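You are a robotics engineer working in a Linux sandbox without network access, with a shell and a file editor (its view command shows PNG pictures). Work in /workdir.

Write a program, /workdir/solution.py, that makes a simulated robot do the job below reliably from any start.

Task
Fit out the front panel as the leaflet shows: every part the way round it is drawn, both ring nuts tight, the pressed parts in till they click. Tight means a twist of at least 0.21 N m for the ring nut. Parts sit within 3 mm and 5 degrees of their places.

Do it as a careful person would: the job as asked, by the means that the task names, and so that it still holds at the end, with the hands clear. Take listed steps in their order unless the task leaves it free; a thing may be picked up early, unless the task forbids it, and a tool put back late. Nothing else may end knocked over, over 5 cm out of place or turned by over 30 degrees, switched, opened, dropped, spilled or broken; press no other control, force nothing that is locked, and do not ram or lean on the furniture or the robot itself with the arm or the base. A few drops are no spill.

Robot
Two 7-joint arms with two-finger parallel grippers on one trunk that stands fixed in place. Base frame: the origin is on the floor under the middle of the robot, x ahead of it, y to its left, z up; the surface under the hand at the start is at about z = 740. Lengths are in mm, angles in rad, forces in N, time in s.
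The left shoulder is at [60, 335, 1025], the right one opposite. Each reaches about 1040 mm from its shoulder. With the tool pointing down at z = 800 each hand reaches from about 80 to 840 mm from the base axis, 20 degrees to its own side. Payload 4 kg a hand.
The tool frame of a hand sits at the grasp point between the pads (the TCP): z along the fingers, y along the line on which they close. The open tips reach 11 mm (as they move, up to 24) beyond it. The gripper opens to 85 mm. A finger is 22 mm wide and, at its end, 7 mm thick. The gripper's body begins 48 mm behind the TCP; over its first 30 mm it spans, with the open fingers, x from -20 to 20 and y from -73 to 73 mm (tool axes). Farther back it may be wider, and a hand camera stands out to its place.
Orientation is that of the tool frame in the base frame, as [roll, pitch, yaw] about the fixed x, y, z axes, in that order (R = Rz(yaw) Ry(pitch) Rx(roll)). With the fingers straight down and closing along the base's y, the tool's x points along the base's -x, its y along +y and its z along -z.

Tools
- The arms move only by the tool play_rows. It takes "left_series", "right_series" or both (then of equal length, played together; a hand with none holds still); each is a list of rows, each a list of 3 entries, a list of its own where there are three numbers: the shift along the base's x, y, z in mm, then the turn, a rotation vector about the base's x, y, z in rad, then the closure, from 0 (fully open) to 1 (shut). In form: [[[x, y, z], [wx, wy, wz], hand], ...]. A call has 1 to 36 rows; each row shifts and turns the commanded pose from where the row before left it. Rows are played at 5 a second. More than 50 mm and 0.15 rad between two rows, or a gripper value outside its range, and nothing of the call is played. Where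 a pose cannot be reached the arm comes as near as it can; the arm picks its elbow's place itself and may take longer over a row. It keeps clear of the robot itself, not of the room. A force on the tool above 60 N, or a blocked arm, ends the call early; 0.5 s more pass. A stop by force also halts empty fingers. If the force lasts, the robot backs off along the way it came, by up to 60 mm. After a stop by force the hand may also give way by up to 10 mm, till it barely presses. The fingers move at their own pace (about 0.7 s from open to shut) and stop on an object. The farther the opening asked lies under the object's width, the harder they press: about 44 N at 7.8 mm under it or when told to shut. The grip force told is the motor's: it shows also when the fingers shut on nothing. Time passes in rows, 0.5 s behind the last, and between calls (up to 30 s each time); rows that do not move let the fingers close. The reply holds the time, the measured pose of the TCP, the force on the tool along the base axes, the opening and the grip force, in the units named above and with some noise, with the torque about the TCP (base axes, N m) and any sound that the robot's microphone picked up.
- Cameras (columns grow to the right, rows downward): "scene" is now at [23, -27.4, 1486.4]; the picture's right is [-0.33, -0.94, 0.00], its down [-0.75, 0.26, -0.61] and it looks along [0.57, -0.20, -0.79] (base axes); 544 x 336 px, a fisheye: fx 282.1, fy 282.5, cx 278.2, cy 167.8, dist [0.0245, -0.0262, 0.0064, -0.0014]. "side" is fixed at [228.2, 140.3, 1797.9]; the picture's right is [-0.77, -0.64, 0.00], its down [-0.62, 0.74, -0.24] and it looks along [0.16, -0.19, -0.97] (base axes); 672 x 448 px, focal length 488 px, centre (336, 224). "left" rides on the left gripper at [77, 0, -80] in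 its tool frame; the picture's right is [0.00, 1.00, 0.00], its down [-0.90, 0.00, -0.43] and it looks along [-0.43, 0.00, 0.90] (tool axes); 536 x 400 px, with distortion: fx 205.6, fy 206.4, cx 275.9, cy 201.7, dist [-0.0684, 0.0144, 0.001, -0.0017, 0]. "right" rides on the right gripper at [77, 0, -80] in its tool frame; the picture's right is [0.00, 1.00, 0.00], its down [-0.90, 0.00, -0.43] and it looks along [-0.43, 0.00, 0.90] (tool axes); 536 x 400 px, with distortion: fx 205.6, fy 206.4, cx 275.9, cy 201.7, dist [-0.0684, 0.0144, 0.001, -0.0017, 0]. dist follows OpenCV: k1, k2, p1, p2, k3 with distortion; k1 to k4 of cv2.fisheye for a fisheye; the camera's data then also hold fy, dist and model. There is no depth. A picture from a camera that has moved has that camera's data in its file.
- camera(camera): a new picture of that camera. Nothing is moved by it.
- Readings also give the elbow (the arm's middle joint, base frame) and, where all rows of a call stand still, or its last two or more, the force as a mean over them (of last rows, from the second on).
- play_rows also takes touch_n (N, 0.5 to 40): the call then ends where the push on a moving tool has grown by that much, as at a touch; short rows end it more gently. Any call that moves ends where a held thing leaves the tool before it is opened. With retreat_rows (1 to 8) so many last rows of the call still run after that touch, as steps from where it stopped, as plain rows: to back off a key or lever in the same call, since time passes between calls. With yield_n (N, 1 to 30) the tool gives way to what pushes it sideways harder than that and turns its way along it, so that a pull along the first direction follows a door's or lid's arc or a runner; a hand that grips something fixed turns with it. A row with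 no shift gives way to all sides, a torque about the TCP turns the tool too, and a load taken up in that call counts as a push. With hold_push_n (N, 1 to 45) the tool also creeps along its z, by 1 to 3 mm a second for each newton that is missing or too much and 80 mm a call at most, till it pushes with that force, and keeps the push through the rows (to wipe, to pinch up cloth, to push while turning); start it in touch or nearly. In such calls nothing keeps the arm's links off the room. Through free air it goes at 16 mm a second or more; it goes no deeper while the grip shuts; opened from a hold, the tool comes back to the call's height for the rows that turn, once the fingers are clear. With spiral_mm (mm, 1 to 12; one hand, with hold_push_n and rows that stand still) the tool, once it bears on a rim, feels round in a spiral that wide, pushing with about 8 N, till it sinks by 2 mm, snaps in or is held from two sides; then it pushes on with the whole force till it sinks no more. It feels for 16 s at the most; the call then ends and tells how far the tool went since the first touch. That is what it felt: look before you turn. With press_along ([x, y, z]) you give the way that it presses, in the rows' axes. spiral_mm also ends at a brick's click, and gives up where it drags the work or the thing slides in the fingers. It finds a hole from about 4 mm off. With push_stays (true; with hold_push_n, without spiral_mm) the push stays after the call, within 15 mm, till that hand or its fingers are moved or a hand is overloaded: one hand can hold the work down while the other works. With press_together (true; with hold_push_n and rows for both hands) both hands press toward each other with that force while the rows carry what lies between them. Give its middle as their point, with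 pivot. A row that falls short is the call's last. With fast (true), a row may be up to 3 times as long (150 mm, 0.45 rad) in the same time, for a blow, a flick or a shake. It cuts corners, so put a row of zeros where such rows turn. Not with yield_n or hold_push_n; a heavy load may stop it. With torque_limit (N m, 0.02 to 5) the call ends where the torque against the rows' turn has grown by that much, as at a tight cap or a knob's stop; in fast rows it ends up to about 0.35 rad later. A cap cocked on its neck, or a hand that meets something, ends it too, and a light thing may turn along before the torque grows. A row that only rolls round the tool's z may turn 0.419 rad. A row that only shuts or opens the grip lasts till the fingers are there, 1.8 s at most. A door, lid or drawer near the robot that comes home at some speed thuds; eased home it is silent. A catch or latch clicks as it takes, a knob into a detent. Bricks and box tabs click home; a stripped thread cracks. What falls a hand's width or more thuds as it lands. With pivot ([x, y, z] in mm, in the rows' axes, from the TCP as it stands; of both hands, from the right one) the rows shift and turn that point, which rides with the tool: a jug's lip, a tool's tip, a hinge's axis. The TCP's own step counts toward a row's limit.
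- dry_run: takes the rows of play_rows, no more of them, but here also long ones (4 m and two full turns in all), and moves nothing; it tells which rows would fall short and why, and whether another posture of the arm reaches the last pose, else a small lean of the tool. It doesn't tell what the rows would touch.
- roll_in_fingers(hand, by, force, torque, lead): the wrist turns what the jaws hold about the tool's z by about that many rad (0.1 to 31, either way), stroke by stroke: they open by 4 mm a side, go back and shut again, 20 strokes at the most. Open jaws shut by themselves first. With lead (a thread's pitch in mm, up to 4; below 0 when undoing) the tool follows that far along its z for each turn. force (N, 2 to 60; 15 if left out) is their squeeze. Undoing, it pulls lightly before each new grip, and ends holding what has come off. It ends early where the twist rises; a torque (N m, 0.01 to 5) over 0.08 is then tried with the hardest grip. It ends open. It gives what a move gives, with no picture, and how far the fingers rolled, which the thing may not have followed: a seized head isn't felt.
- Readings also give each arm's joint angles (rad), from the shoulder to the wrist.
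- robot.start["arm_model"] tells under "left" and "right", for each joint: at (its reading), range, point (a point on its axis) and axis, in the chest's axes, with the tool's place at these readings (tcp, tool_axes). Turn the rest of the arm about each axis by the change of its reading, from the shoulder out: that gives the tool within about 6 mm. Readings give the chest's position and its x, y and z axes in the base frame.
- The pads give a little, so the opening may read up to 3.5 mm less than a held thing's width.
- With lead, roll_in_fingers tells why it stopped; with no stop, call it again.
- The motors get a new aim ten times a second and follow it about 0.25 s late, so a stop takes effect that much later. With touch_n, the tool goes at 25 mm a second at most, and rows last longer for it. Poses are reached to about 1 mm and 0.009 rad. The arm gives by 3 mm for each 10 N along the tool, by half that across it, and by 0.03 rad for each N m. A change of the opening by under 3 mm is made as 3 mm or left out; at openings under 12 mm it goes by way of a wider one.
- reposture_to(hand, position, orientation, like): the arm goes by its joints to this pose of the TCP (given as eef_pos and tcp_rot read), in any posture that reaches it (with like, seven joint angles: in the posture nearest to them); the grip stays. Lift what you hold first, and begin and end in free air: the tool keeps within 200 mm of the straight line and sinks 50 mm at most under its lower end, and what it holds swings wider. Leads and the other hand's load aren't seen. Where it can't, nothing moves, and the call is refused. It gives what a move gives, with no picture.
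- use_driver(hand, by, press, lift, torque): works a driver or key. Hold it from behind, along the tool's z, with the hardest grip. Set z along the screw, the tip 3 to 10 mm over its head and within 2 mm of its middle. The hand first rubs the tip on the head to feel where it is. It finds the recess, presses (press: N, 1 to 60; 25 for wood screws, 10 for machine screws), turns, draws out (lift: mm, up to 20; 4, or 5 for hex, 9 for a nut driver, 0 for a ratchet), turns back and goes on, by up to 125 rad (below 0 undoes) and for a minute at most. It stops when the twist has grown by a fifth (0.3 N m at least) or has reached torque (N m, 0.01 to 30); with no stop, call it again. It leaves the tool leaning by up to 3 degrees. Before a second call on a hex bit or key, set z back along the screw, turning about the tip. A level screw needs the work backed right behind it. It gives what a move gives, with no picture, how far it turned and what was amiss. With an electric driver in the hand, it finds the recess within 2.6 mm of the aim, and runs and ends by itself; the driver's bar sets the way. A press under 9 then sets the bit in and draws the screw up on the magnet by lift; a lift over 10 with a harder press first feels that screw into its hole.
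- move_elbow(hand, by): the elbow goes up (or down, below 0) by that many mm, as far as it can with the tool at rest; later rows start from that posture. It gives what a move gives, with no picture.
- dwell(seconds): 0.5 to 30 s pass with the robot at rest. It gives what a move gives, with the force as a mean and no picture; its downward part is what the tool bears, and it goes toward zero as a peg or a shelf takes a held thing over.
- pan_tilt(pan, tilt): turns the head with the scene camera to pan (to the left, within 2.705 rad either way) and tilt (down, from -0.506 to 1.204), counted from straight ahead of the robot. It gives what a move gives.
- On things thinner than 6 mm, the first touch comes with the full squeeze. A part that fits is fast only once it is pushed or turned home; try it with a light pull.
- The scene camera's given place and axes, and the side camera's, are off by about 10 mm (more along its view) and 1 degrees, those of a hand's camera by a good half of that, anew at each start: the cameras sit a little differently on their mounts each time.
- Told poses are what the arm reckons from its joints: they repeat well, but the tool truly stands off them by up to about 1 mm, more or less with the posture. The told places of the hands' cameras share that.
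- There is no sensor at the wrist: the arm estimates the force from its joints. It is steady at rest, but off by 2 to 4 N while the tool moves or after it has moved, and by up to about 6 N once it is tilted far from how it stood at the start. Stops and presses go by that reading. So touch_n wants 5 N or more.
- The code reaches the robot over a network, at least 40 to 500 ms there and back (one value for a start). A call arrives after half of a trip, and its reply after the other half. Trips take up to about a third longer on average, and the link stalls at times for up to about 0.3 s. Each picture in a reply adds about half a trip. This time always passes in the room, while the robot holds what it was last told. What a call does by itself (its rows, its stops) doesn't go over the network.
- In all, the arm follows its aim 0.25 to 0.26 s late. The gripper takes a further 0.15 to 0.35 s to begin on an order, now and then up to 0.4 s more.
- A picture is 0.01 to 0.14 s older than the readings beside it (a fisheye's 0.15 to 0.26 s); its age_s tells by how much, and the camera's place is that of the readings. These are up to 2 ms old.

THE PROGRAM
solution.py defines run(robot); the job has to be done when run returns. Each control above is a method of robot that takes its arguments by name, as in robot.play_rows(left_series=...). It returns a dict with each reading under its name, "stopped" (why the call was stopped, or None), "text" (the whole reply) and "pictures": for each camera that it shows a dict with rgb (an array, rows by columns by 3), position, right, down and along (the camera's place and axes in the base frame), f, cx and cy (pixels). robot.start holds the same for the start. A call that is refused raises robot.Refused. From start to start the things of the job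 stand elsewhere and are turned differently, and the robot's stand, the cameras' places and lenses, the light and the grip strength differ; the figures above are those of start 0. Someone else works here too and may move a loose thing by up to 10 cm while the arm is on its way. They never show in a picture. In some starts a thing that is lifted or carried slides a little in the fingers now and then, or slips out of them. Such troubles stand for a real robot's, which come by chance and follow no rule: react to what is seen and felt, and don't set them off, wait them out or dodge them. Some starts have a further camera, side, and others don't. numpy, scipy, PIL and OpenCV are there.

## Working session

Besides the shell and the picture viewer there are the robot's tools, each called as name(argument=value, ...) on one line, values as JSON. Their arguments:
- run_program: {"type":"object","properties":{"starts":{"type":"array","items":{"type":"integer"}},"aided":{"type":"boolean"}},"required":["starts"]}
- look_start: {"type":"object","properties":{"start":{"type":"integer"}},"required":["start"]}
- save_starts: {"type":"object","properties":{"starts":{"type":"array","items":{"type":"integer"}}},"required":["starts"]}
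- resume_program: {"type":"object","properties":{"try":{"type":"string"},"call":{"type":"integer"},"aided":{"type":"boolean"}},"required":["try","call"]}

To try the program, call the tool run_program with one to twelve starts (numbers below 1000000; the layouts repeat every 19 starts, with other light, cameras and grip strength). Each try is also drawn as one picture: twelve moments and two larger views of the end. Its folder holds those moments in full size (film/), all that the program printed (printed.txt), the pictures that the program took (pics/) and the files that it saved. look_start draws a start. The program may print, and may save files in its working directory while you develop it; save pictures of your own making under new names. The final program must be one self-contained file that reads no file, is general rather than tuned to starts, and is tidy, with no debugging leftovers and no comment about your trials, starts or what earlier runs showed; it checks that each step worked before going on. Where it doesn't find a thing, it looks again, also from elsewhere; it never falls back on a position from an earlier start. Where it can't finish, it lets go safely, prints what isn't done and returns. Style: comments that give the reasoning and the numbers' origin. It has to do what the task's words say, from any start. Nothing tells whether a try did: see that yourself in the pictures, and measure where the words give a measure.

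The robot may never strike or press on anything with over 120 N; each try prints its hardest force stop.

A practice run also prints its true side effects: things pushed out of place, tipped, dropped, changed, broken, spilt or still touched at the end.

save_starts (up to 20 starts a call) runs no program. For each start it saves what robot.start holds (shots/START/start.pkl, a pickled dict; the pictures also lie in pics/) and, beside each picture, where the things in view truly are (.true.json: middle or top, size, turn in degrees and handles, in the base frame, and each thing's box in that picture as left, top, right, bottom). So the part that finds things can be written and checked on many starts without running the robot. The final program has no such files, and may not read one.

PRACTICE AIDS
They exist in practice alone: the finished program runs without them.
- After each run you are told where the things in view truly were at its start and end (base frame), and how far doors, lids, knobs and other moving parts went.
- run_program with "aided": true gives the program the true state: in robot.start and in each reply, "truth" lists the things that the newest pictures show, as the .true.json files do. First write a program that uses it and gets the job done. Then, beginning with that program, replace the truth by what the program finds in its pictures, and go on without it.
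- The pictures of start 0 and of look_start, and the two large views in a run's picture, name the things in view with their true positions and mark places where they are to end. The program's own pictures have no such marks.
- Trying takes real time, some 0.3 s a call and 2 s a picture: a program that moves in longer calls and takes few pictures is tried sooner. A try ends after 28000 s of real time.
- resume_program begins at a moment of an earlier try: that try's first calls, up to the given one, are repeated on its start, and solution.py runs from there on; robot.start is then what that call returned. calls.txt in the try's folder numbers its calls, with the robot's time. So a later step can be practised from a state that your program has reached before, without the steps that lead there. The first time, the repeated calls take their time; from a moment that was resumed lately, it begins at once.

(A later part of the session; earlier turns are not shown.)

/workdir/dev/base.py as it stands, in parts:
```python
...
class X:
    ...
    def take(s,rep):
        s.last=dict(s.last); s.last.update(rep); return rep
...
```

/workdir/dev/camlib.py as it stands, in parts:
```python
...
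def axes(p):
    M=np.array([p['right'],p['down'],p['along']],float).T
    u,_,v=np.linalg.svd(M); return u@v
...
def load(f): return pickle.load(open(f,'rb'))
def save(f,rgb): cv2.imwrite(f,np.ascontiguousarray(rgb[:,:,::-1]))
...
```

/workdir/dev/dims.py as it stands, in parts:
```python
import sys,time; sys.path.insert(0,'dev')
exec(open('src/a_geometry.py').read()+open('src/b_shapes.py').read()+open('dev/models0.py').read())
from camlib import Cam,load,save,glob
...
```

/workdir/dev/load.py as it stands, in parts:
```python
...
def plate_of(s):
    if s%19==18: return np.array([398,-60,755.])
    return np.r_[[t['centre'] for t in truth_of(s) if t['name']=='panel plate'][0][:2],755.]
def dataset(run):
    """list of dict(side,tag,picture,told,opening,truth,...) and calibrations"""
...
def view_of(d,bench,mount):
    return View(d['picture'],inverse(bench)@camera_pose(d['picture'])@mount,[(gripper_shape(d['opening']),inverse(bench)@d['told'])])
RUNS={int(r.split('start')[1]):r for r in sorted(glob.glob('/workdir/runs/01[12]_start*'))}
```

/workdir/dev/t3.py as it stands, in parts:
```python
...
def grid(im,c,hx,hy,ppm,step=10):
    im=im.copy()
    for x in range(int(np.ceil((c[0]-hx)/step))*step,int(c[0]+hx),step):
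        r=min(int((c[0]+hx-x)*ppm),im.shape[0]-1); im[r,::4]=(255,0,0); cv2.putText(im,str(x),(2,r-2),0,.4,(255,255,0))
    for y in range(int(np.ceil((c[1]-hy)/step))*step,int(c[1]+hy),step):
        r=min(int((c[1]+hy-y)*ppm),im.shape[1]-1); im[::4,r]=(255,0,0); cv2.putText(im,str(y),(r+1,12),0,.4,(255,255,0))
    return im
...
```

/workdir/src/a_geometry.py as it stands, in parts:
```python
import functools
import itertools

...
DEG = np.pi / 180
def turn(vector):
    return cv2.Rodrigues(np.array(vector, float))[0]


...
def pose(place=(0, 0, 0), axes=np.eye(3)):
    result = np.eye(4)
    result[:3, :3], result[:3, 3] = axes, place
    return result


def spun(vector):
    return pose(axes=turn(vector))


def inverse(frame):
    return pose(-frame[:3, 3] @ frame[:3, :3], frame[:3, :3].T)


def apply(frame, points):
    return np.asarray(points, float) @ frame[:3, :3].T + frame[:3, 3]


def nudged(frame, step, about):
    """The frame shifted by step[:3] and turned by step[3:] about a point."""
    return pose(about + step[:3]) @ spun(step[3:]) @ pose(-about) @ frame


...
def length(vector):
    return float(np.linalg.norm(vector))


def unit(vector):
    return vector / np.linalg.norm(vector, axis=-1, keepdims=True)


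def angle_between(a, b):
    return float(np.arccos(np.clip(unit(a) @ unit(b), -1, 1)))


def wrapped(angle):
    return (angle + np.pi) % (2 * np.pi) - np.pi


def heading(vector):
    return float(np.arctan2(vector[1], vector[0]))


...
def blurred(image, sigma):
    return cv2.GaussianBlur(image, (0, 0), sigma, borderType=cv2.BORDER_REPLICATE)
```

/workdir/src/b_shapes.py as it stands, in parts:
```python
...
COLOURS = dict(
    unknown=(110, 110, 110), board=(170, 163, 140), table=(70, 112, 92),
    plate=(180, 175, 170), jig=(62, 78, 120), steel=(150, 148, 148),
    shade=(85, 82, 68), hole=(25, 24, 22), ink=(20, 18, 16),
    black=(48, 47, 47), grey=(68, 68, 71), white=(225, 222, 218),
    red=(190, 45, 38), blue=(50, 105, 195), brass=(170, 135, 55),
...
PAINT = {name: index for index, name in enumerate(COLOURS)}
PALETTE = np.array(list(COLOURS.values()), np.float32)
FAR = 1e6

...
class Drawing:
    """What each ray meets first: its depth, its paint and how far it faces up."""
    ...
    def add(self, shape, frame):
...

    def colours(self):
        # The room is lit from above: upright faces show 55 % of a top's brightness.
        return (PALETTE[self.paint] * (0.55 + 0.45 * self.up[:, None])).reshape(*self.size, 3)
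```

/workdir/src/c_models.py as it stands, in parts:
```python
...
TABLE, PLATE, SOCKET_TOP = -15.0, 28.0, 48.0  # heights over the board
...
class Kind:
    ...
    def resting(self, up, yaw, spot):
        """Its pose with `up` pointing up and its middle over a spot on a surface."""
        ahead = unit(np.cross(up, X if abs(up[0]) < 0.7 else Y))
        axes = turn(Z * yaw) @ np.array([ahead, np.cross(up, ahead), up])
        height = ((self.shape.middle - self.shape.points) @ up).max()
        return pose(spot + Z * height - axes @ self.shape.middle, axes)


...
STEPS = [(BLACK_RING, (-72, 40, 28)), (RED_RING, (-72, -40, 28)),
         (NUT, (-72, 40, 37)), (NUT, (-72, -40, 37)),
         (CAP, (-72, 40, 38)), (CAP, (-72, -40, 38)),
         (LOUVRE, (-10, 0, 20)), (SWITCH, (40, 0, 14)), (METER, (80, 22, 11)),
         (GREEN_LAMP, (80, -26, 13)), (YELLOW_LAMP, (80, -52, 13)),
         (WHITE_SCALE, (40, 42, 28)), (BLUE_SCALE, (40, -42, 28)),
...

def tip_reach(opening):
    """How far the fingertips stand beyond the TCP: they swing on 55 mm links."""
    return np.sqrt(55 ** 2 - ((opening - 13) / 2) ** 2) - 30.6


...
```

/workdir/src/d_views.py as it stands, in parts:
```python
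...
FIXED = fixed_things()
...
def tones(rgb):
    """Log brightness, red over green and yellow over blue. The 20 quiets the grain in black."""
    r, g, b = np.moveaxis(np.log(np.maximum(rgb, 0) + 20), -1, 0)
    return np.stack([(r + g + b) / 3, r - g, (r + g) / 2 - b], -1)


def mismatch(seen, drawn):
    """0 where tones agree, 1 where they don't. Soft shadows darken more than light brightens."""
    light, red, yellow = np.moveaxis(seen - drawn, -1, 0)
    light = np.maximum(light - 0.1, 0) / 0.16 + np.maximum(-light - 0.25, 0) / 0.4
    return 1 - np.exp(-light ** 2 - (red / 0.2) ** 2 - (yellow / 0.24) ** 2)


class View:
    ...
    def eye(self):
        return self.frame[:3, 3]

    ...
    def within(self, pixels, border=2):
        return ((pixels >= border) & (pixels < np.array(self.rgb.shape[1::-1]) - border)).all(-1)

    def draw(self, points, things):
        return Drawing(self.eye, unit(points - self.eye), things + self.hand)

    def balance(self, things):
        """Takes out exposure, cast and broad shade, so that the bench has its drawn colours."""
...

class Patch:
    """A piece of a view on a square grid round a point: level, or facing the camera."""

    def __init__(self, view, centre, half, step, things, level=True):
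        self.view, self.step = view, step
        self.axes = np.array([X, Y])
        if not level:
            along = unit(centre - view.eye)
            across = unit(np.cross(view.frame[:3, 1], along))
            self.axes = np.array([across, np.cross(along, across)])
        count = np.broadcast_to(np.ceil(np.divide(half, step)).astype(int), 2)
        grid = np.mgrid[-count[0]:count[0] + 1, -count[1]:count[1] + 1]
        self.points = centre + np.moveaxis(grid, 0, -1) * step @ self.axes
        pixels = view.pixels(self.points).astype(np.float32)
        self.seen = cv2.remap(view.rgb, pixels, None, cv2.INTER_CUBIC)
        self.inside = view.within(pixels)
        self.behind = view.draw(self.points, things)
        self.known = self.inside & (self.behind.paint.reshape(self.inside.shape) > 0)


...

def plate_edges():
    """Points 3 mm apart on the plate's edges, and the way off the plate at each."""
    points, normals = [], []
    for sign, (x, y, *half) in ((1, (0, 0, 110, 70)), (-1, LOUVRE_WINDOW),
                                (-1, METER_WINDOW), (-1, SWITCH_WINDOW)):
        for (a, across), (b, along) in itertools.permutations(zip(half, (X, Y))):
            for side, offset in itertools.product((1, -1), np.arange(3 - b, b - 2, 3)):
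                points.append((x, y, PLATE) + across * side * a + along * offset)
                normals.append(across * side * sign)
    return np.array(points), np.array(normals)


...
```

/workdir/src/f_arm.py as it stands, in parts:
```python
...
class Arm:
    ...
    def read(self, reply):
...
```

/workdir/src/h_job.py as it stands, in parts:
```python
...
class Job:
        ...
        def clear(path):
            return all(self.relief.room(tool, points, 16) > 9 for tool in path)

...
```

```bash
cd /workdir; python - <<'E'
s=open('src/d_views.py').read()
i=s.index('class Patch'); j=s.index('def plate_edges')
s=s[:i]+'''def grid(centre, half, step, axes=(X, Y)):
    """Points `step` apart, out to `half` either way along two axes."""
    rows, columns = np.broadcast_to(np.ceil(np.divide(half, step)).astype(int), 2)
    cells = np.moveaxis(np.mgrid[-rows:rows + 1, -columns:columns + 1], 0, -1)
    return centre + cells * step @ np.array(axes)


class Patch:
    """What a view shows at a grid of points, and what is known to be there."""

    def __init__(self, view, points, things):
        pixels = view.pixels(points).astype(np.float32)
        self.seen = cv2.remap(view.rgb, pixels, None, cv2.INTER_CUBIC)
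        self.inside = view.within(pixels)
        self.behind = view.draw(points, things)

    def strangeness(self):
        return mismatch(tones(self.seen), tones(self.behind.colours()))


def match_bench(view, reach, yaws=(0,)):
    """Slides the drawn bench over a view. Gives the agreement, and where the
    plate's middle seems to be and how it is turned."""
    half, step = np.array([130, 90]) + reach * np.array([0.5, 1.5]), reach / 40

    def features(rgb, known):
        values = tones(rgb) * np.float32([0.25, 1, 1])
        return blurred((values - np.median(values[known], axis=0)) * known[..., None], 1.5)

    points, found = grid(Z * PLATE, half + reach, step), []
    wide = Patch(view, points, [])
    seen = features(wide.seen, wide.inside & (wide.behind.depth.reshape(wide.inside.shape) == FAR))
    for yaw in yaws:
        drawing = Drawing(view.eye, unit(grid(Z * PLATE, half, step) - view.eye),
                          [(shape, spun(Z * yaw) @ frame) for shape, frame in FIXED])
        drawn = features(drawing.colours(), drawing.known())
        scores = cv2.matchTemplate(seen, drawn, cv2.TM_CCOEFF_NORMED)
        best = np.add(np.unravel_index(scores.argmax(), scores.shape), np.array(drawing.size) // 2)
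        found.append((scores.max(), points[tuple(best)], yaw))
    return max(found, key=lambda entry: entry[0])


'''+s[j:]
open('src/d_views.py','w').write(s)
s=open('src/b_shapes.py').read()
s=s.replace('''    def colours(self):
        # The room is lit from above: upright faces show 55 % of a top's brightness.
        return (PALETTE[self.paint] * (0.55 + 0.45 * self.up[:, None])).reshape(*self.size, 3)''','''    def including(self, shape, frame):
        other = copy.copy(self)
        other.depth, other.paint, other.up = self.depth.copy(), self.paint.copy(), self.up.copy()
        other.add(shape, frame)
        return other

    def known(self):
        return (self.paint != PAINT["unknown"]).reshape(self.size)

    def colours(self, tops=PALETTE, sides=PALETTE * SIDE_LIGHT):
        side = sides.take(self.paint, 0)
        return (side + (tops.take(self.paint, 0) - side) * self.up[:, None]).reshape(*self.size, 3)''')
s=s.replace('FAR = 1e6','SIDE_LIGHT = 0.55  # the room is lit from above: upright faces are this bright\nFAR = 1e6')
open('src/b_shapes.py','w').write(s)
s=open('src/a_geometry.py').read()
s=s.replace('import functools\n','import copy\nimport functools\n'); open('src/a_geometry.py','w').write(s)
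s=open('src/c_models.py').read()
s=s.replace('''

def tip_reach''','''KINDS = list(dict.fromkeys(kind for kind, _ in STEPS))


def floor_at(points):
    """Height of the table, the board or the plate at these places."""
    x, y = np.moveaxis(abs(np.asarray(points)[..., :2]), -1, 0)
    return np.where((x < 110) & (y < 70), PLATE, np.where(y < 320, 0, TABLE))


def tip_reach''',1)
open('src/c_models.py','w').write(s)
E
cat > src/e2_finding.py <<'E'


# --------------------------------------------------------------------------
# Finding the parts.
# --------------------------------------------------------------------------
# How far a fit may take a part from its first guess: three shifts, three turns.
RESTING = np.array([6, 6, 0.5, 0.02, 0.02, 0.5])
LEANING = np.array([6, 6, 6, 0.4, 0.4, 0.5])


class Part:
    def __init__(self, kind, frame):
        self.kind, self.frame = kind, frame

    @property
    def middle(self):
        return apply(self.frame, self.kind.shape.middle)

    @property
    def tilt(self):
        return angle_between(self.frame[:3, 2], Z)


class Study:
    """Views of the space round one part, for comparing poses of it with them."""

    def __init__(self, part, views, things, fine):
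        self.shape, self.patches = part.kind.shape, []
        for view in views:
            along = unit(part.middle - view.eye)
            across = unit(np.cross(view.frame[:3, 1], along))
            pixel = length(part.middle - view.eye) / view.focal[0]
            step = max(pixel / 2.5, self.shape.radius / 50) * (1 if fine else 2.2)
            points = grid(part.middle, self.shape.radius + 5, step, (across, np.cross(along, across)))
            patch = Patch(view, points, things)
            # The drawing gets the lens's blur of some 0.7 pixels on top of the smoothing.
            smooth = 1.2 if fine else 1.6
            patch.step, patch.along, patch.blur = step, along, np.hypot(smooth, 0.7 * pixel / step)
            patch.smooth = blurred(patch.seen, smooth)
            self.patches.append(patch)

    def adapt(self, patch, frame):
        """Weighs the pixels near the part, and lets each paint take its colour from them."""
        drawing = patch.behind.including(self.shape, frame)
        own = (drawing.depth < patch.behind.depth).reshape(drawing.size).astype(np.float32)
        usable = blurred((patch.inside & drawing.known()).astype(np.float32), patch.blur)
        patch.weight = np.minimum(8 * blurred(own, 2 / patch.step), 1) * np.clip(10 * usable - 9, 0, 1)
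        used = np.unique(drawing.paint)
        shares = np.array([blurred(((drawing.paint == paint) * side).reshape(drawing.size), patch.blur)
                           for side in (drawing.up, 1 - drawing.up) for paint in used])
        shares = shares.reshape(len(shares), -1)
        usual = np.vstack([PALETTE[used], PALETTE[used] * SIDE_LIGHT])
        weighted = shares * patch.weight.ravel()
        change = np.linalg.solve(weighted @ shares.T + np.eye(len(usual)) * 2 / patch.step ** 2,
                                 weighted @ (patch.smooth.reshape(-1, 3) - shares.T @ usual))
        patch.paints = np.array([PALETTE, PALETTE])
        patch.paints[:, used] = (usual + change).reshape(2, -1, 3)

    def errors(self, patch, frame):
        """Picture less drawing, without the slow changes that soft shadows make."""
        drawn = blurred(patch.behind.including(self.shape, frame).colours(*patch.paints), patch.blur)
        error = (patch.smooth - drawn) * patch.weight[..., None]
        return (error - blurred(error, 3 * patch.blur) * patch.weight[..., None]).ravel()

    def fit(self, frame, spread, axes=np.eye(3), rounds=8):
        """Gauss-Newton steps. `spread` is along and about `axes`."""
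        first, middle, total = frame, apply(frame, self.shape.middle), np.zeros(6)
        both = np.kron(np.eye(2), axes)
        prior = both @ np.diag(1.0 / spread ** 2) @ both.T
        for _ in range(rounds):
            stiffness, pull = prior.copy(), -prior @ total
            for patch in self.patches:
                self.adapt(patch, frame)
                errors = self.errors(patch, frame)
                nudges = np.repeat([1, 1.6 / self.shape.radius], 3) * patch.step
                slopes = np.array([self.errors(patch, nudged(frame, step, middle + total[:3])) - errors
                                   for step in np.diag(nudges)]) / nudges[:, None]
                weighted = slopes * patch.step ** 2 / (300 + errors ** 2)
                # However clear a view, its camera is only good to 0.3 mm, and
                # the part's size in it tells little of its distance.
                doubt = np.diag([0.3 ** 2] * 3 + [0.015 ** 2] * 3)
                doubt[:3, :3] += 6 ** 2 * np.outer(patch.along, patch.along)
                soften = np.linalg.inv(np.eye(6) + weighted @ slopes.T @ doubt)
                stiffness += soften @ weighted @ slopes.T
                pull -= soften @ weighted @ errors
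            step = np.linalg.solve(stiffness, pull) * 1.2
            total += step
            frame = nudged(first, total, middle)
            if length(step[:3]) + length(step[3:]) * self.shape.radius < 0.15 * self.patches[0].step:
                break
        return frame

    def misfit(self, frame, adapt=True):
        total = 0
        for patch in self.patches:
            if adapt:
                self.adapt(patch, frame)
            total += np.log1p(self.errors(patch, frame) ** 2 / 300).sum() * patch.step ** 2
        return total

    def evidence(self, frame):
        """The area that this pose explains better than the bare bench does, in
        square mm per view, and that as a share of the area that it covers."""
        gained = covered = 0
        for patch in self.patches:
            drawing = patch.behind.including(self.shape, frame)
            own = (drawing.depth < patch.behind.depth).reshape(drawing.size) & patch.inside
            own &= patch.behind.known()
            drawn = blurred(drawing.colours(), patch.blur / 2)
            gain = patch.strangeness() - mismatch(tones(patch.seen), tones(drawn))
            gained += gain[own].sum() * patch.step ** 2
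            covered += own.sum() * patch.step ** 2
        return gained / len(self.patches), gained / max(covered, 20)


def best_views(views, spot, things, count=3):
    """The views that show the space over a spot most freely and from nearest."""
    points = grid(spot + Z * 6, 14, 7).reshape(-1, 3)
    scores = []
    for view in views:
        drawing, reach = view.draw(points, things), np.linalg.norm(points - view.eye, axis=1)
        free = view.within(view.pixels(points)) & drawing.known() & (drawing.depth > reach - 25)
        scores.append(free.mean() ** 2 * (view.eye[2] - spot[2]) / reach.mean() ** 2)
    return [views[index] for index in np.argsort(scores)[::-1][:count] if scores[index] > 0.3 * max(scores)]


def poses_to_try(kind, spot):
    for up in kind.rests:
        turns = 1 if kind.round and abs(up[2]) == 1 else 18
        for yaw in np.arange(turns) * 20 * DEG:
            yield tuple(up), kind.resting(up, yaw, spot)


def search(views, spot, things, kinds):
    """Slides every kind, in each way that it can lie, over the floor round a
    spot. Gives (area explained, part) for the best of each way of lying."""
    found, scenes = {}, {}
    for kind in kinds:
        step = 1.2 if kind.shape.radius < 35 else 3.0
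        size, reach = int(1.4 * kind.shape.radius / step), 13
        if step not in scenes:
            scenes[step] = []
            for view in views:
                patch = Patch(view, grid(spot + Z * 8, 48 * step, step), things)
                behind = patch.behind
                height = (view.eye[2] + behind.depth * behind.rays[:, 2]).reshape(behind.size)
                free = patch.inside & behind.known() & (height < spot[2] + 22)
                scenes[step].append((behind, tones(patch.seen), patch.strangeness(), free, {}))
        for way, frame in poses_to_try(kind, spot):
            score = 0
            for behind, seen, strange, free, gains in scenes[step]:
                inner, outer = (slice(len(seen) // 2 - n, len(seen) // 2 + n + 1) for n in (size, size + reach))
                drawing = Drawing(behind.eye, behind.rays.reshape(seen.shape)[inner, inner], [(kind.shape, frame)])
                shades = (2 * drawing.paint + (drawing.up > 0.6)).reshape(drawing.size)
                for shade in np.unique(shades[shades > 1]):
                    if shade not in gains:
                        colour = PALETTE[shade // 2] * (0.95 if shade % 2 else 0.62)
                        gains[shade] = (strange - mismatch(seen, tones(colour))) * free
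                    score += cv2.matchTemplate(gains[shade][outer, outer], np.float32(shades == shade), cv2.TM_CCORR)
            shift = (np.array(np.unravel_index(score.argmax(), score.shape)) - reach) * step
            area = score.max() * step ** 2 / len(views)
            if area > found.get((kind, way), (0,))[0]:
                found[kind, way] = area, Part(kind, pose((*shift, 0)) @ frame)
    return list(found.values())


def examine(views, spot, things):
    """The part that best explains what is seen at a spot, if any does."""
    views = best_views(views, spot, things)
    floors = np.unique(floor_at(grid(spot, 8, 8))) if views else []
    guesses = [guess for floor in floors for guess in search(views, np.r_[spot[:2], floor], things, KINDS)]
    guesses.sort(key=lambda guess: -guess[0])
    results = []
    for area, part in guesses[:5]:
        if area > max(30, 0.75 * guesses[0][0]):
            study = Study(part, views, things, fine=False)
            part.frame = study.fit(part.frame, RESTING, rounds=5)
            results.append((*study.evidence(part.frame), part, study))
    if not results:
        return None
    area, share, part, study = max(results, key=lambda result: result[0])
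    leaning = study.fit(part.frame, LEANING, rounds=12)
    part.info = (area, share, study.evidence(leaning), study.misfit(part.frame), study.misfit(leaning), leaning, [(r[2].kind.name, round(r[0])) for r in results])
    return part if area > 40 and share > 0.3 else None


def find_parts(views, centre, half, things):
    """Examines each place in a region that doesn't look like the things known."""
    points = grid(centre * (1, 1, 0), half, 2.0)
    points[..., 2] = floor_at(points) + 5
    patches = [Patch(view, points, things) for view in views]
    # Steep views from near count most.
    weights = [patch.inside * (np.maximum(view.eye[2] - points[..., 2], 0) ** 2
                               / ((points - view.eye) ** 2).sum(-1) ** 1.5) ** 2
               for view, patch in zip(views, patches)]

    def strange_cells(window):
        total = weight = 1e-12
        for patch, trust in zip(patches, weights):
            paint = patch.behind.paint.reshape(trust.shape).astype(np.uint8)
            plain = (paint > 0) & (cv2.morphologyEx(paint, cv2.MORPH_GRADIENT, None) == 0)
            weight = weight + trust * plain
            total = total + trust * plain * patch.strangeness()
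        return blurred(total / (weight + 2e-7), 1.5)

    parts, open_cells = [], np.ones(points.shape[:2], bool)
    strange = strange_cells(None)
    for _ in range(40):
        strange = strange * open_cells
        if strange.max() < 0.45:
            break
        # Deep inside a blob lies the middle of its largest part.
        blobs = (strange > 0.4).astype(np.uint8)
        depth = blurred(cv2.distanceTransform(blobs, cv2.DIST_L2, 3), 1.5) * blobs
        spot = points[np.unravel_index(depth.argmax(), depth.shape)] - Z * 5
        part = examine(views, spot, things + [(part.kind.shape, part.frame) for part in parts])
        open_cells &= np.linalg.norm((points - spot)[..., :2], axis=2) > 9
        DEBUG.append((spot, strange.copy(), part))
        if part:
            parts.append(part)
            local = apply(inverse(part.frame), points)
            open_cells &= ~((local > part.kind.shape.low - 4) & (local < part.kind.shape.high + 4)).all(-1)
            for patch in patches:
                patch.behind.add(part.kind.shape, part.frame)
            strange = strange_cells(None)
    return parts
DEBUG = []
E
cat >> dev/load.py <<'E'
def true_parts(ds,P):
    th={}
    for d in ds:
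        for t in d['truth']:
            if t['name'] not in('leaflet','panel plate'):
                c=np.array(t['centre'])-P
                for k in list(th):
                    if k[0]==t['name'] and length(np.array(k[1])-c)<3: del th[k]
                th[t['name'],tuple(c)]=dict(name=t['name'],c=c,yaw=t['yaw'],tilt=t['tilt'])
    return list(th.values())
def describe(p,T):
    t=min(T,key=lambda t:length(t['c']-p.middle)); d=p.middle-t['c']
    return t,'%-22s %-8s at %s d %s tilt %3.0f/%3.0f dyaw %4.0f'%(p.kind.name,'ok' if t['name']==p.kind.name else '!!'+t['name'],p.middle.round(),d.round(1),p.tilt/DEG,t['tilt'],wrapped(heading(p.frame[:3,0])-(t['yaw']+90)*DEG)/DEG)
E
cat > dev/t10.py <<'E'
exec(open('dev/load.py').read())
CAL=load('dev/cal.pkl'); verbose=len(sys.argv)==2
for s in map(int,sys.argv[1:]):
    D,_=dataset(RUNS[s]); ds=[d for d in D if d['tag']!='close']; t=time.time()
    views=[view_of(d,*CAL[s,d['side']]) for d in ds]
    for v in views: v.balance(FIXED)
    t1=time.time(); DEBUG.clear(); parts=find_parts(views,np.array([-10.,0,0]),(182,480),FIXED); T=true_parts(ds,plate_of(s))
    print('start',s,'%.1f %.1fs'%(t1-t,time.time()-t1),len(parts),'examined',len(DEBUG),'rejected',[sp[:2].round().tolist() for sp,_,p in DEBUG if not p]); used=[]
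    for p in parts:
        t,txt=describe(p,T); used.append(id(t)); i=p.info
        if verbose or '!!' in txt or length(p.middle-t['c'])>2.5 or abs(p.tilt/DEG-t['tilt'])>6 or i[1]<.5: print('  ',txt,'| %.0f %.2f lean %.0f %.2f mis %.2f tilt %.0f'%(i[0],i[1],*i[2],i[4]/i[3],Part(p.kind,i[5]).tilt/DEG),i[6][:3])
    print('   missing',[(t['name'],t['c'].round().tolist()) for t in T if id(t) not in used],flush=True)
    cv2.imwrite(f'v/m{s}.png',cv2.resize(np.vstack([DEBUG[0][1],DEBUG[-1][1]])[:,::-1]*255,None,fx=2,fy=2))
E
OMP_NUM_THREADS=1 python dev/t10.py 0
```

```text
start 0 0.4 94.0s 13 examined 40 rejected [[-156.0, 206.0], [-42.0, 110.0], [-148.0, 188.0], [-14.0, 256.0], [0.0, 156.0], [-154.0, 224.0], [74.0, 36.0], [-88.0, 240.0], [-88.0, 290.0], [-14.0, 192.0], [-88.0, 190.0], [-74.0, 42.0], [-170.0, 216.0], [-74.0, -40.0], [-164.0, 192.0], [40.0, 0.0], [-90.0, 146.0], [0.0, 192.0], [-10.0, 242.0], [-142.0, 202.0], [-2.0, 260.0], [-180.0, 204.0], [4.0, 170.0], [-24.0, 150.0], [-182.0, 224.0], [-26.0, 184.0], [-144.0, 216.0]]
   vent louvre            ok       at [ 77. 160.  10.] d [1.1 1.1 0.2] tilt   3/  0 dyaw    0 | 2112 0.33 lean 2116 0.33 mis 0.99 tilt 4 [('vent louvre', 2112), ('vent louvre', 1599)]
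   blue scale ring        ok       at [  70. -234.    4.] d [ 0.2  0.1 -0.4] tilt 180/  0 dyaw   35 | 316 0.42 lean 318 0.42 mis 0.98 tilt 179 [('blue scale ring', 316), ('blue scale ring', 313)]
   red insulating ring    ok       at [ -82. -222.    4.] d [ 0.4 -0.1  0.3] tilt   1/  0 dyaw   19 | 240 0.41 lean 235 0.40 mis 0.99 tilt 2 [('red insulating ring', 240)]
   ring nut               ok       at [   5. -285.    5.] d [ 0.2  0.4 -0.3] tilt   2/  0 dyaw  -53 | 301 0.56 lean 294 0.55 mis 0.99 tilt 3 [('ring nut', 301)]
   black insulating ring  ok       at [ -77. -162.    4.] d [ 0.6 -0.5  0.2] tilt   5/  0 dyaw  176 | 378 0.63 lean 326 0.56 mis 1.06 tilt 20 [('black insulating ring', 378)]
   ring nut               ok       at [ -75. -285.    5.] d [ 0.2 -0.  -0.1] tilt   1/  0 dyaw -125 | 348 0.65 lean 348 0.66 mis 0.99 tilt 1 [('ring nut', 348)]
   white scale ring       ok       at [  85. -145.    4.] d [-0.2  0.1 -0.2] tilt 179/  0 dyaw -123 | 499 0.64 lean 496 0.65 mis 0.93 tilt 179 [('white scale ring', 499), ('white scale ring', 470)]
   rocker switch          ok       at [ 16. 274.   7.] d [ 0.4 -1.1 -0.2] tilt  86/ 85 dyaw    3 | 306 0.54 lean 306 0.55 mis 0.98 tilt 86 [('dust cap', 200), ('rocker switch', 306), ('rocker switch', 294)]
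   pointer knob           ok       at [  55. -352.   -6.] d [ 0.2 -0.8  0.6] tilt 179/180 dyaw -129 | 249 0.59 lean 247 0.59 mis 0.89 tilt 178 [('dust cap', 162), ('pointer knob', 249), ('dust cap', 146)]
   dust cap               ok       at [-146.   98.    8.] d [ 0.7 -0.3 -0.4] tilt  91/ 90 dyaw  142 | 195 0.69 lean 200 0.71 mis 0.92 tilt 93 [('dust cap', 195)]
   yellow lamp            ok       at [ 49. -99.   6.] d [0.1 0.6 0.5] tilt  90/ 90 dyaw  -22 | 151 0.56 lean 154 0.57 mis 0.98 tilt 91 [('yellow lamp', 151), ('green lamp', 102)]
   dust cap               ok       at [-112.  334.   -8.] d [ 0.9  0.  -1. ] tilt  87/ 90 dyaw -109 | 216 0.78 lean 195 0.77 mis 1.06 tilt 77 [('dust cap', 216)]
   green lamp             ok       at [-63. 370.  -9.] d [ 0.2 -0.6  0.3] tilt  88/ 90 dyaw  -41 | 157 0.58 lean 142 0.52 mis 1.16 tilt 78 [('green lamp', 157)]
   missing [('current meter', [-153.0, 205.0, 13.0]), ('pointer knob', [-41.0, 107.0, 8.0])][ WARN:0@95.017] global loadsave.cpp:1063 imwrite_ Unsupported depth image for selected encoder is fallbacked to CV_8U.
```

```bash
cd /workdir; cat >> dev/load.py <<'E'
KIND={k.name:k for k in KINDS}
def frames_from_truth(t):
    k=KIND[t['name']]; out=[]; c=t['c']
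    tl=t['tilt']
    if tl<3: R=[turn(Z*(t['yaw']+90)*DEG)]
    elif tl>177: R=[turn(Z*a*DEG)@turn(X*np.pi) for a in ([0] if k.round else range(0,360,15))]
    elif k.round: R=[turn(Z*a*DEG)@turn(Y*tl*DEG) for a in range(0,360,15)]
    elif tl<45: R=[turn(turn(Z*a*DEG)@X*tl*DEG)@turn(Z*(t['yaw']+90)*DEG) for a in range(0,360,20)]
    else: R=[turn(Z*a*DEG)@turn(ax*tl*DEG) for a in range(0,360,15) for ax in(X,-X,Y,-Y)]
    return [pose(c-r@k.shape.middle,r) for r in R]
def closeups(s,CAL):
    D,_=dataset(RUNS[s]); ds=[d for d in D if d['tag']=='close']; out=[]
    for _,g in itertools.groupby(ds,key=lambda d:tuple(d['spot'])):
        g=list(g); views=[view_of(d,*CAL[s,d['side']]) for d in g]
        for v in views: v.balance(FIXED)
        T=[t for t in true_parts(g[-1:],plate_of(s))+true_parts(g[:1],plate_of(s)) if t['name']==g[0]['name'] and length((t['c']-g[0]['spot'])[:2])<5]
        if T and len(true_parts(g,plate_of(s)))==len({(t['name'],tuple(np.round(t['c']))) for t in true_parts(g,plate_of(s))}): out.append((T[0],views,g))
    return out
E
cat > dev/t11.py <<'E'
exec(open('dev/load.py').read())
CAL=load('dev/cal.pkl'); COL={}; TF={}; tiles=[]
for s in map(int,sys.argv[1:]):
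    row=[]
    for t,views,g in closeups(s,CAL):
        k=KIND[t['name']]; F=frames_from_truth(t); p=Part(k,F[0]); st=Study(p,views,FIXED,False)
        if len(F)>1: p.frame=min(F,key=lambda f:sum(np.minimum(abs(q.seen-q.behind.including(k.shape,f).colours()),60).mean() for q in st.patches))
        p.frame=st.fit(p.frame,np.array([1,1,.5,.03,.03,.2])); st=Study(p,views,FIXED,True); p.frame=st.fit(p.frame,np.array([1,1,.5,.03,.03,.1]),rounds=3)
        TF[s,tuple(t['c'])]=p.frame
        for q in st.patches:
            d=q.behind.including(k.shape,p.frame); key=(d.paint*3+np.digitize(d.up,[.15,.85])).reshape(d.size).astype('u1'); ok=(cv2.morphologyEx(key,cv2.MORPH_GRADIENT,None,iterations=2)==0)&q.inside
            own=(d.depth<q.behind.depth).reshape(d.size)
            for kk in np.unique(key):
                for o in(0,1):
                    m=ok&(key==kk)&(own==o)
                    if m.sum()>8 and kk>2: COL.setdefault((list(COLOURS)[kk//3],k.name if o else '',kk%3),[]).append(np.median(q.seen[m],0))
        q=st.patches[0]; row.append(np.vstack([cv2.resize(im,(105,105),interpolation=cv2.INTER_AREA) for im in(q.seen,q.behind.including(k.shape,p.frame).colours())]))
    tiles.append(np.hstack(row+[row[0]*0]*(16-len(row))))
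save('v/a.png',np.clip(np.vstack(tiles),0,255).astype('u1'))
for k,v in sorted(COL.items()):
    v=np.array(v); L=np.log(v+20).mean(1)
    if len(v)>3: print('%-8s %-14s %d n=%3d'%(k[0],k[1][:14],k[2],len(v)),np.median(v,0).round().astype(int),'lum 10/90 %.2f %.2f'%tuple(np.percentile(L-np.median(L),[10,90])),'chroma sd',tones(v)[:,1:].std(0))
E
time OMP_NUM_THREADS=1 python dev/t11.py 0 2 3 8 12 15
```

```text
Traceback (most recent call last):
  File "/workdir/dev/t11.py", line 6, in <module>
    k=KIND[t['name']]; F=frames_from_truth(t); p=Part(k,F[0]); st=Study(p,views,FIXED,False)
      ~~~~^^^^^^^^^^^
KeyError: 'panel kit pallet'

real	0m10.283s
user	0m9.992s
sys	0m0.195s
```

View /workdir/v/a.png

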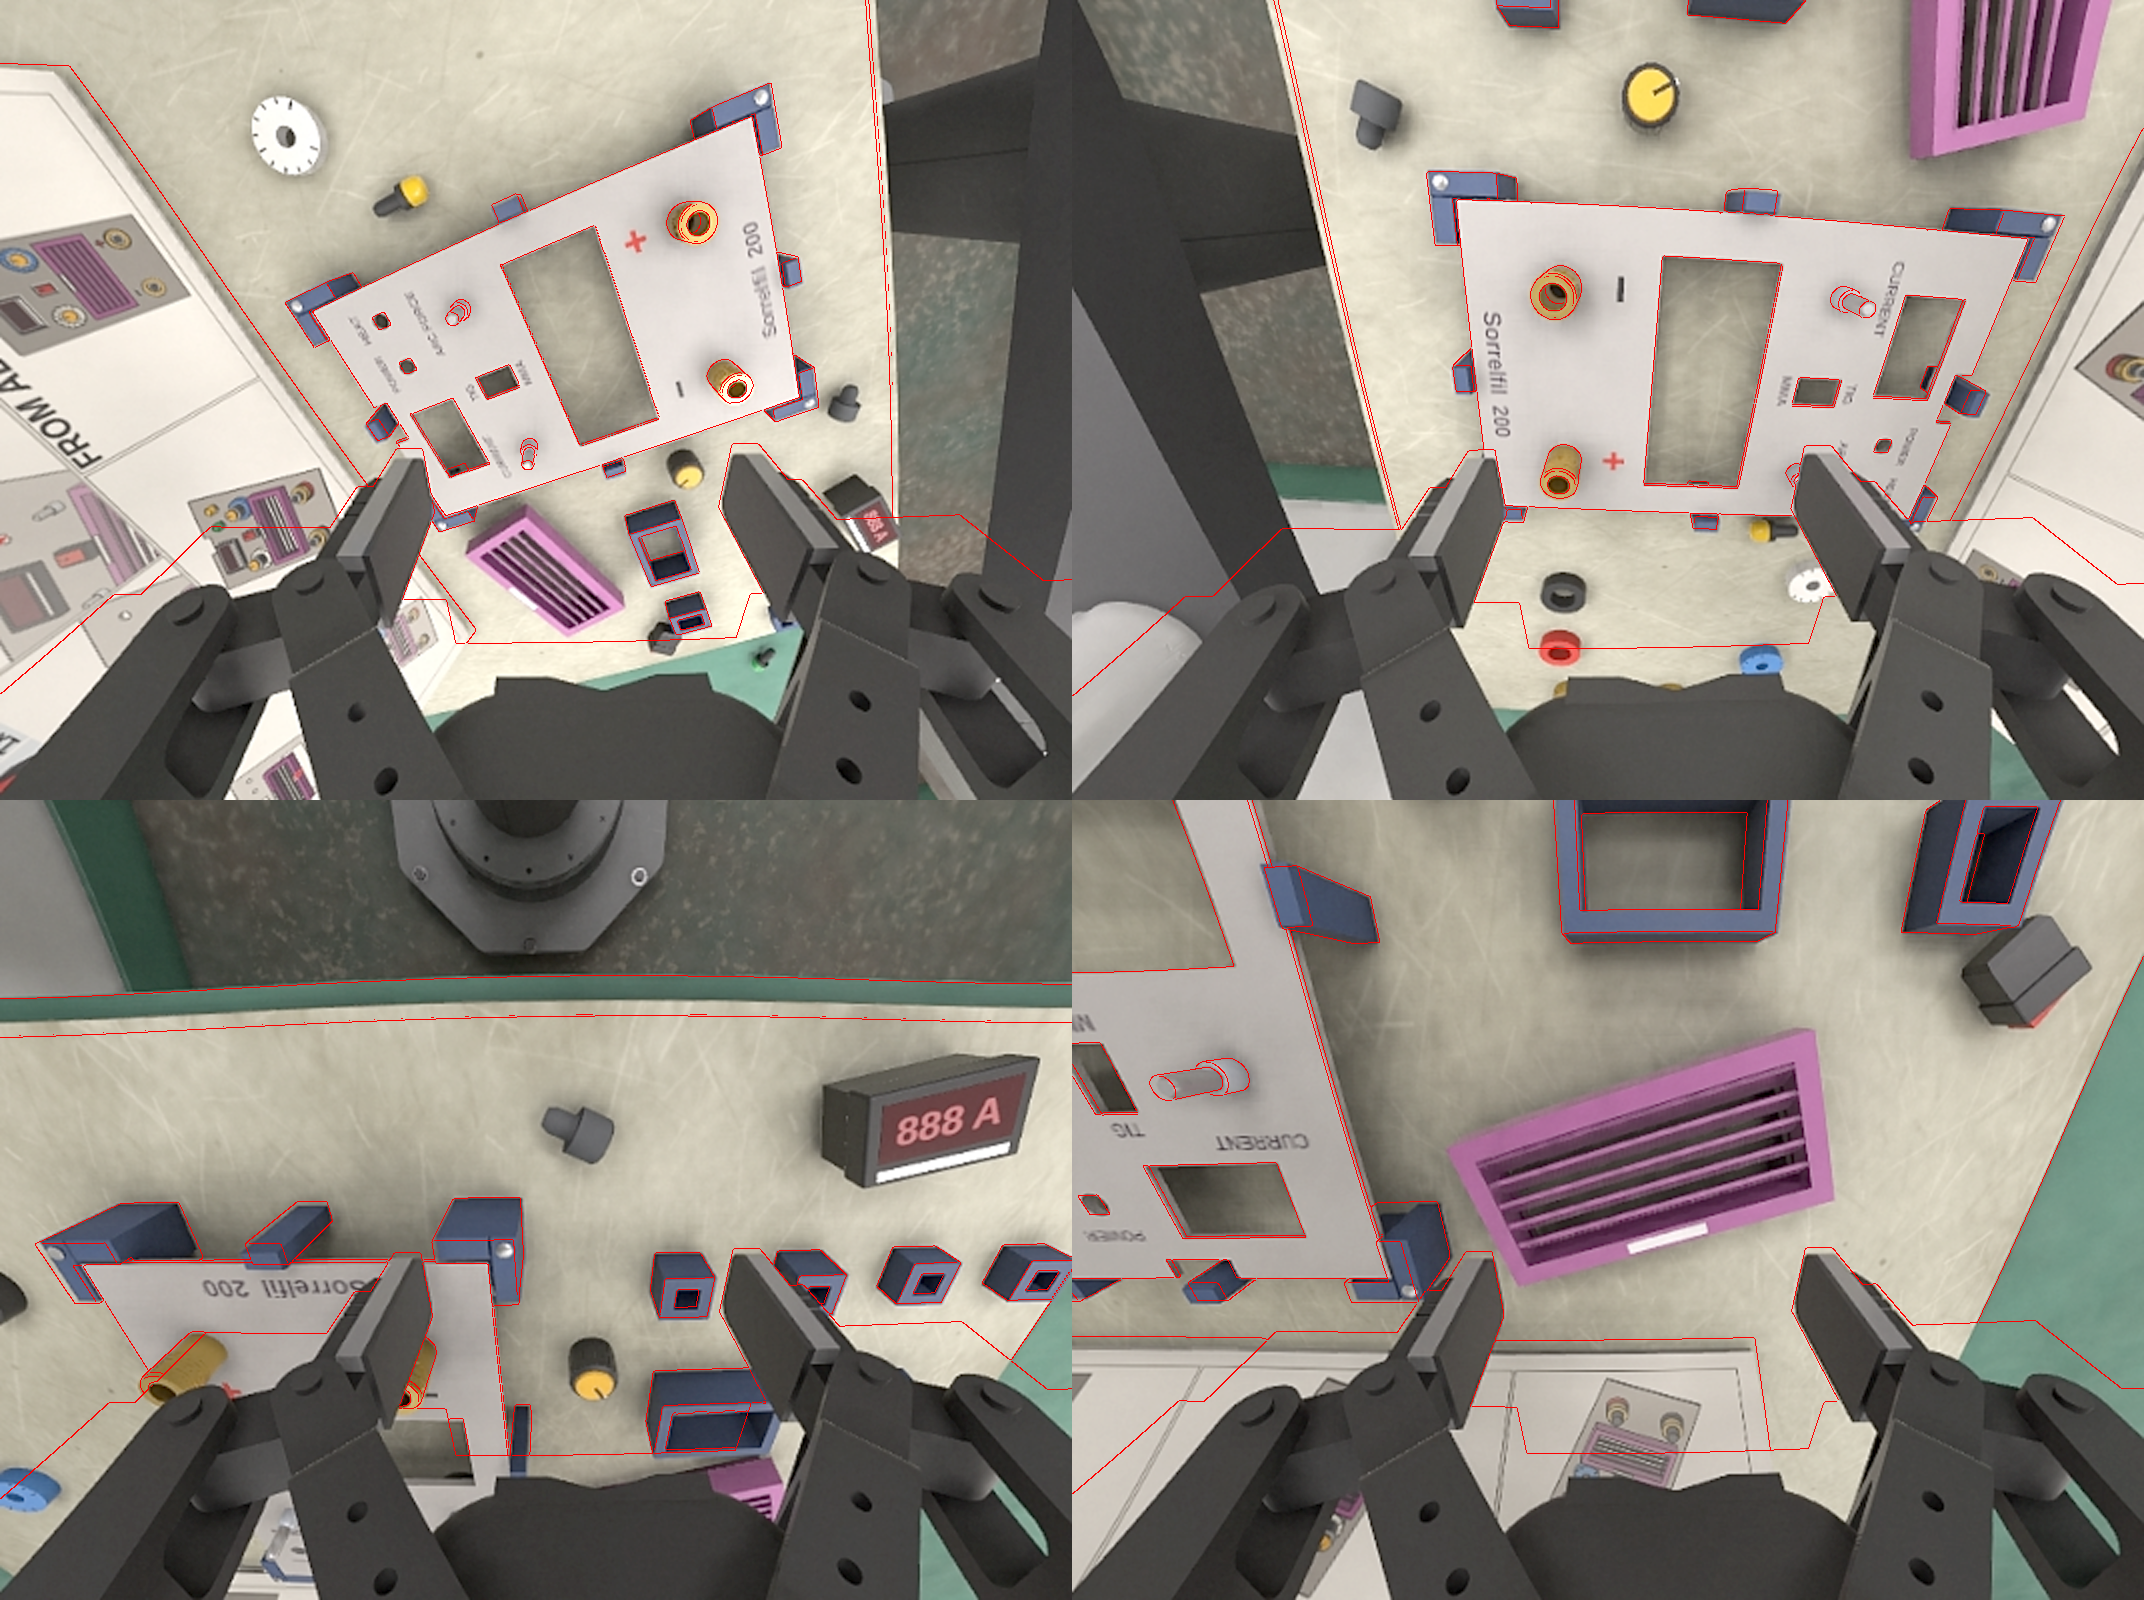

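```bash
cd /workdir; sed -i "s/if t\['name'\] not in('leaflet','panel plate'):/if t['name'] in KIND:/" dev/load.py; rm v/a.png; time OMP_NUM_THREADS=1 python dev/t11.py 0 2 3 8 12 15
```

```text
black    black insulati 0 n= 16 [45 43 35] lum 10/90 -0.28 0.14 chroma sd [0.02 0.02]
black    black insulati 1 n=  6 [53 51 46] lum 10/90 -0.04 0.08 chroma sd [0.01 0.01]
black    black insulati 2 n= 18 [56 54 53] lum 10/90 -0.06 0.12 chroma sd [0.01 0.01]
black    current meter  0 n=  5 [73 85 74] lum 10/90 -0.13 0.28 chroma sd [0.08 0.04]
black    current meter  1 n=  7 [56 56 49] lum 10/90 -0.30 0.13 chroma sd [0.02 0.05]
black    current meter  2 n= 18 [68 67 66] lum 10/90 -0.12 0.09 chroma sd [0.03 0.02]
black    green lamp     1 n= 15 [44 47 41] lum 10/90 -0.11 0.14 chroma sd [0.04 0.03]
black    green lamp     2 n= 15 [59 60 58] lum 10/90 -0.11 0.04 chroma sd [0.01 0.01]
black    pointer knob   0 n= 34 [59 58 50] lum 10/90 -0.41 0.25 chroma sd [0.14 0.07]
black    pointer knob   2 n= 36 [60 49 32] lum 10/90 -0.08 0.26 chroma sd [0.07 0.14]
black    rocker switch  0 n= 11 [63 61 53] lum 10/90 -0.09 0.24 chroma sd [0.07 0.04]
black    rocker switch  2 n= 18 [62 61 61] lum 10/90 -0.10 0.12 chroma sd [0.01 0.01]
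black    yellow lamp    1 n= 18 [48 46 43] lum 10/90 -0.15 0.07 chroma sd [0.02 0.03]
black    yellow lamp    2 n= 18 [56 55 53] lum 10/90 -0.05 0.07 chroma sd [0.01 0.01]
blue     blue scale rin 0 n= 14 [35 50 80] lum 10/90 -0.34 0.26 chroma sd [0.05 0.07]
blue     blue scale rin 2 n= 18 [ 75 131 209] lum 10/90 -0.02 0.03 chroma sd [0.03 0.03]
board                   0 n= 17 [70 73 48] lum 10/90 -0.22 0.81 chroma sd [0.02 0.07]
board                   2 n=249 [165 158 135] lum 10/90 -0.06 0.06 chroma sd [0.01 0.01]
brass    ring nut       0 n= 36 [96 77 39] lum 10/90 -0.22 0.12 chroma sd [0.02 0.11]
brass    ring nut       2 n= 36 [190 150  69] lum 10/90 -0.11 0.10 chroma sd [0.01 0.02]
display  current meter  2 n= 18 [90 48 49] lum 10/90 -0.10 0.35 chroma sd [0.11 0.05]
green    green lamp     1 n= 15 [ 53 143  71] lum 10/90 -0.21 0.07 chroma sd [0.11 0.03]
green    green lamp     2 n= 15 [ 58 171  86] lum 10/90 -0.09 0.10 chroma sd [0.09 0.01]
grey     dust cap       0 n= 17 [40 39 38] lum 10/90 -0.60 0.27 chroma sd [0.06 0.05]
grey     dust cap       1 n= 33 [64 66 65] lum 10/90 -0.13 0.13 chroma sd [0.03 0.01]
grey     dust cap       2 n= 33 [78 80 80] lum 10/90 -0.08 0.10 chroma sd [0.02 0.01]
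hole     pointer knob   2 n=  6 [1 1 1] lum 10/90 -0.03 0.12 chroma sd [0.01 0.03]
jig                     0 n= 28 [37 43 57] lum 10/90 -0.21 0.35 chroma sd [0.04 0.09]
jig                     2 n= 15 [ 75  88 120] lum 10/90 -0.34 0.13 chroma sd [0.02 0.05]
magenta  vent louvre    2 n= 18 [194 104 166] lum 10/90 -0.07 0.11 chroma sd [0.02 0.01]
orange   pointer knob   2 n= 30 [275 198  45] lum 10/90 -0.09 0.10 chroma sd [0.02 0.11]
red      red insulating 0 n= 18 [83 36 28] lum 10/90 -0.18 0.13 chroma sd [0.11 0.06]
red      red insulating 2 n= 18 [202  55  49] lum 10/90 -0.05 0.08 chroma sd [0.08 0.05]
red      rocker switch  0 n=  6 [136  58  49] lum 10/90 -0.10 0.16 chroma sd [0.12 0.06]
red      rocker switch  2 n= 15 [183  57  52] lum 10/90 -0.09 0.14 chroma sd [0.09 0.05]
shade                   2 n=  9 [63 59 51] lum 10/90 -0.31 0.39 chroma sd [0.01 0.03]
slats    vent louvre    2 n= 18 [91 45 75] lum 10/90 -0.15 0.14 chroma sd [0.11 0.06]
table                   2 n= 82 [ 68 108  89] lum 10/90 -0.14 0.55 chroma sd [0.17 0.08]
white    current meter  2 n= 13 [310 320 309] lum 10/90 -0.10 0.17 chroma sd [0.02 0.01]
white    pointer knob   0 n=  6 [135 131 123] lum 10/90 -1.13 0.30 chroma sd [0.13 0.03]
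white    white scale ri 0 n= 15 [83 81 74] lum 10/90 -0.17 0.34 chroma sd [0.01 0.02]
white    white scale ri 2 n= 18 [256 247 238] lum 10/90 -0.01 0.05 chroma sd [0. 0.]
yellow   yellow lamp    1 n= 18 [231 179  38] lum 10/90 -0.12 0.08 chroma sd [0.02 0.15]
yellow   yellow lamp    2 n= 18 [265 205  50] lum 10/90 -0.06 0.09 chroma sd [0.02 0.15]
real	0m39.690s
user	0m38.220s
sys	0m0.370s
```

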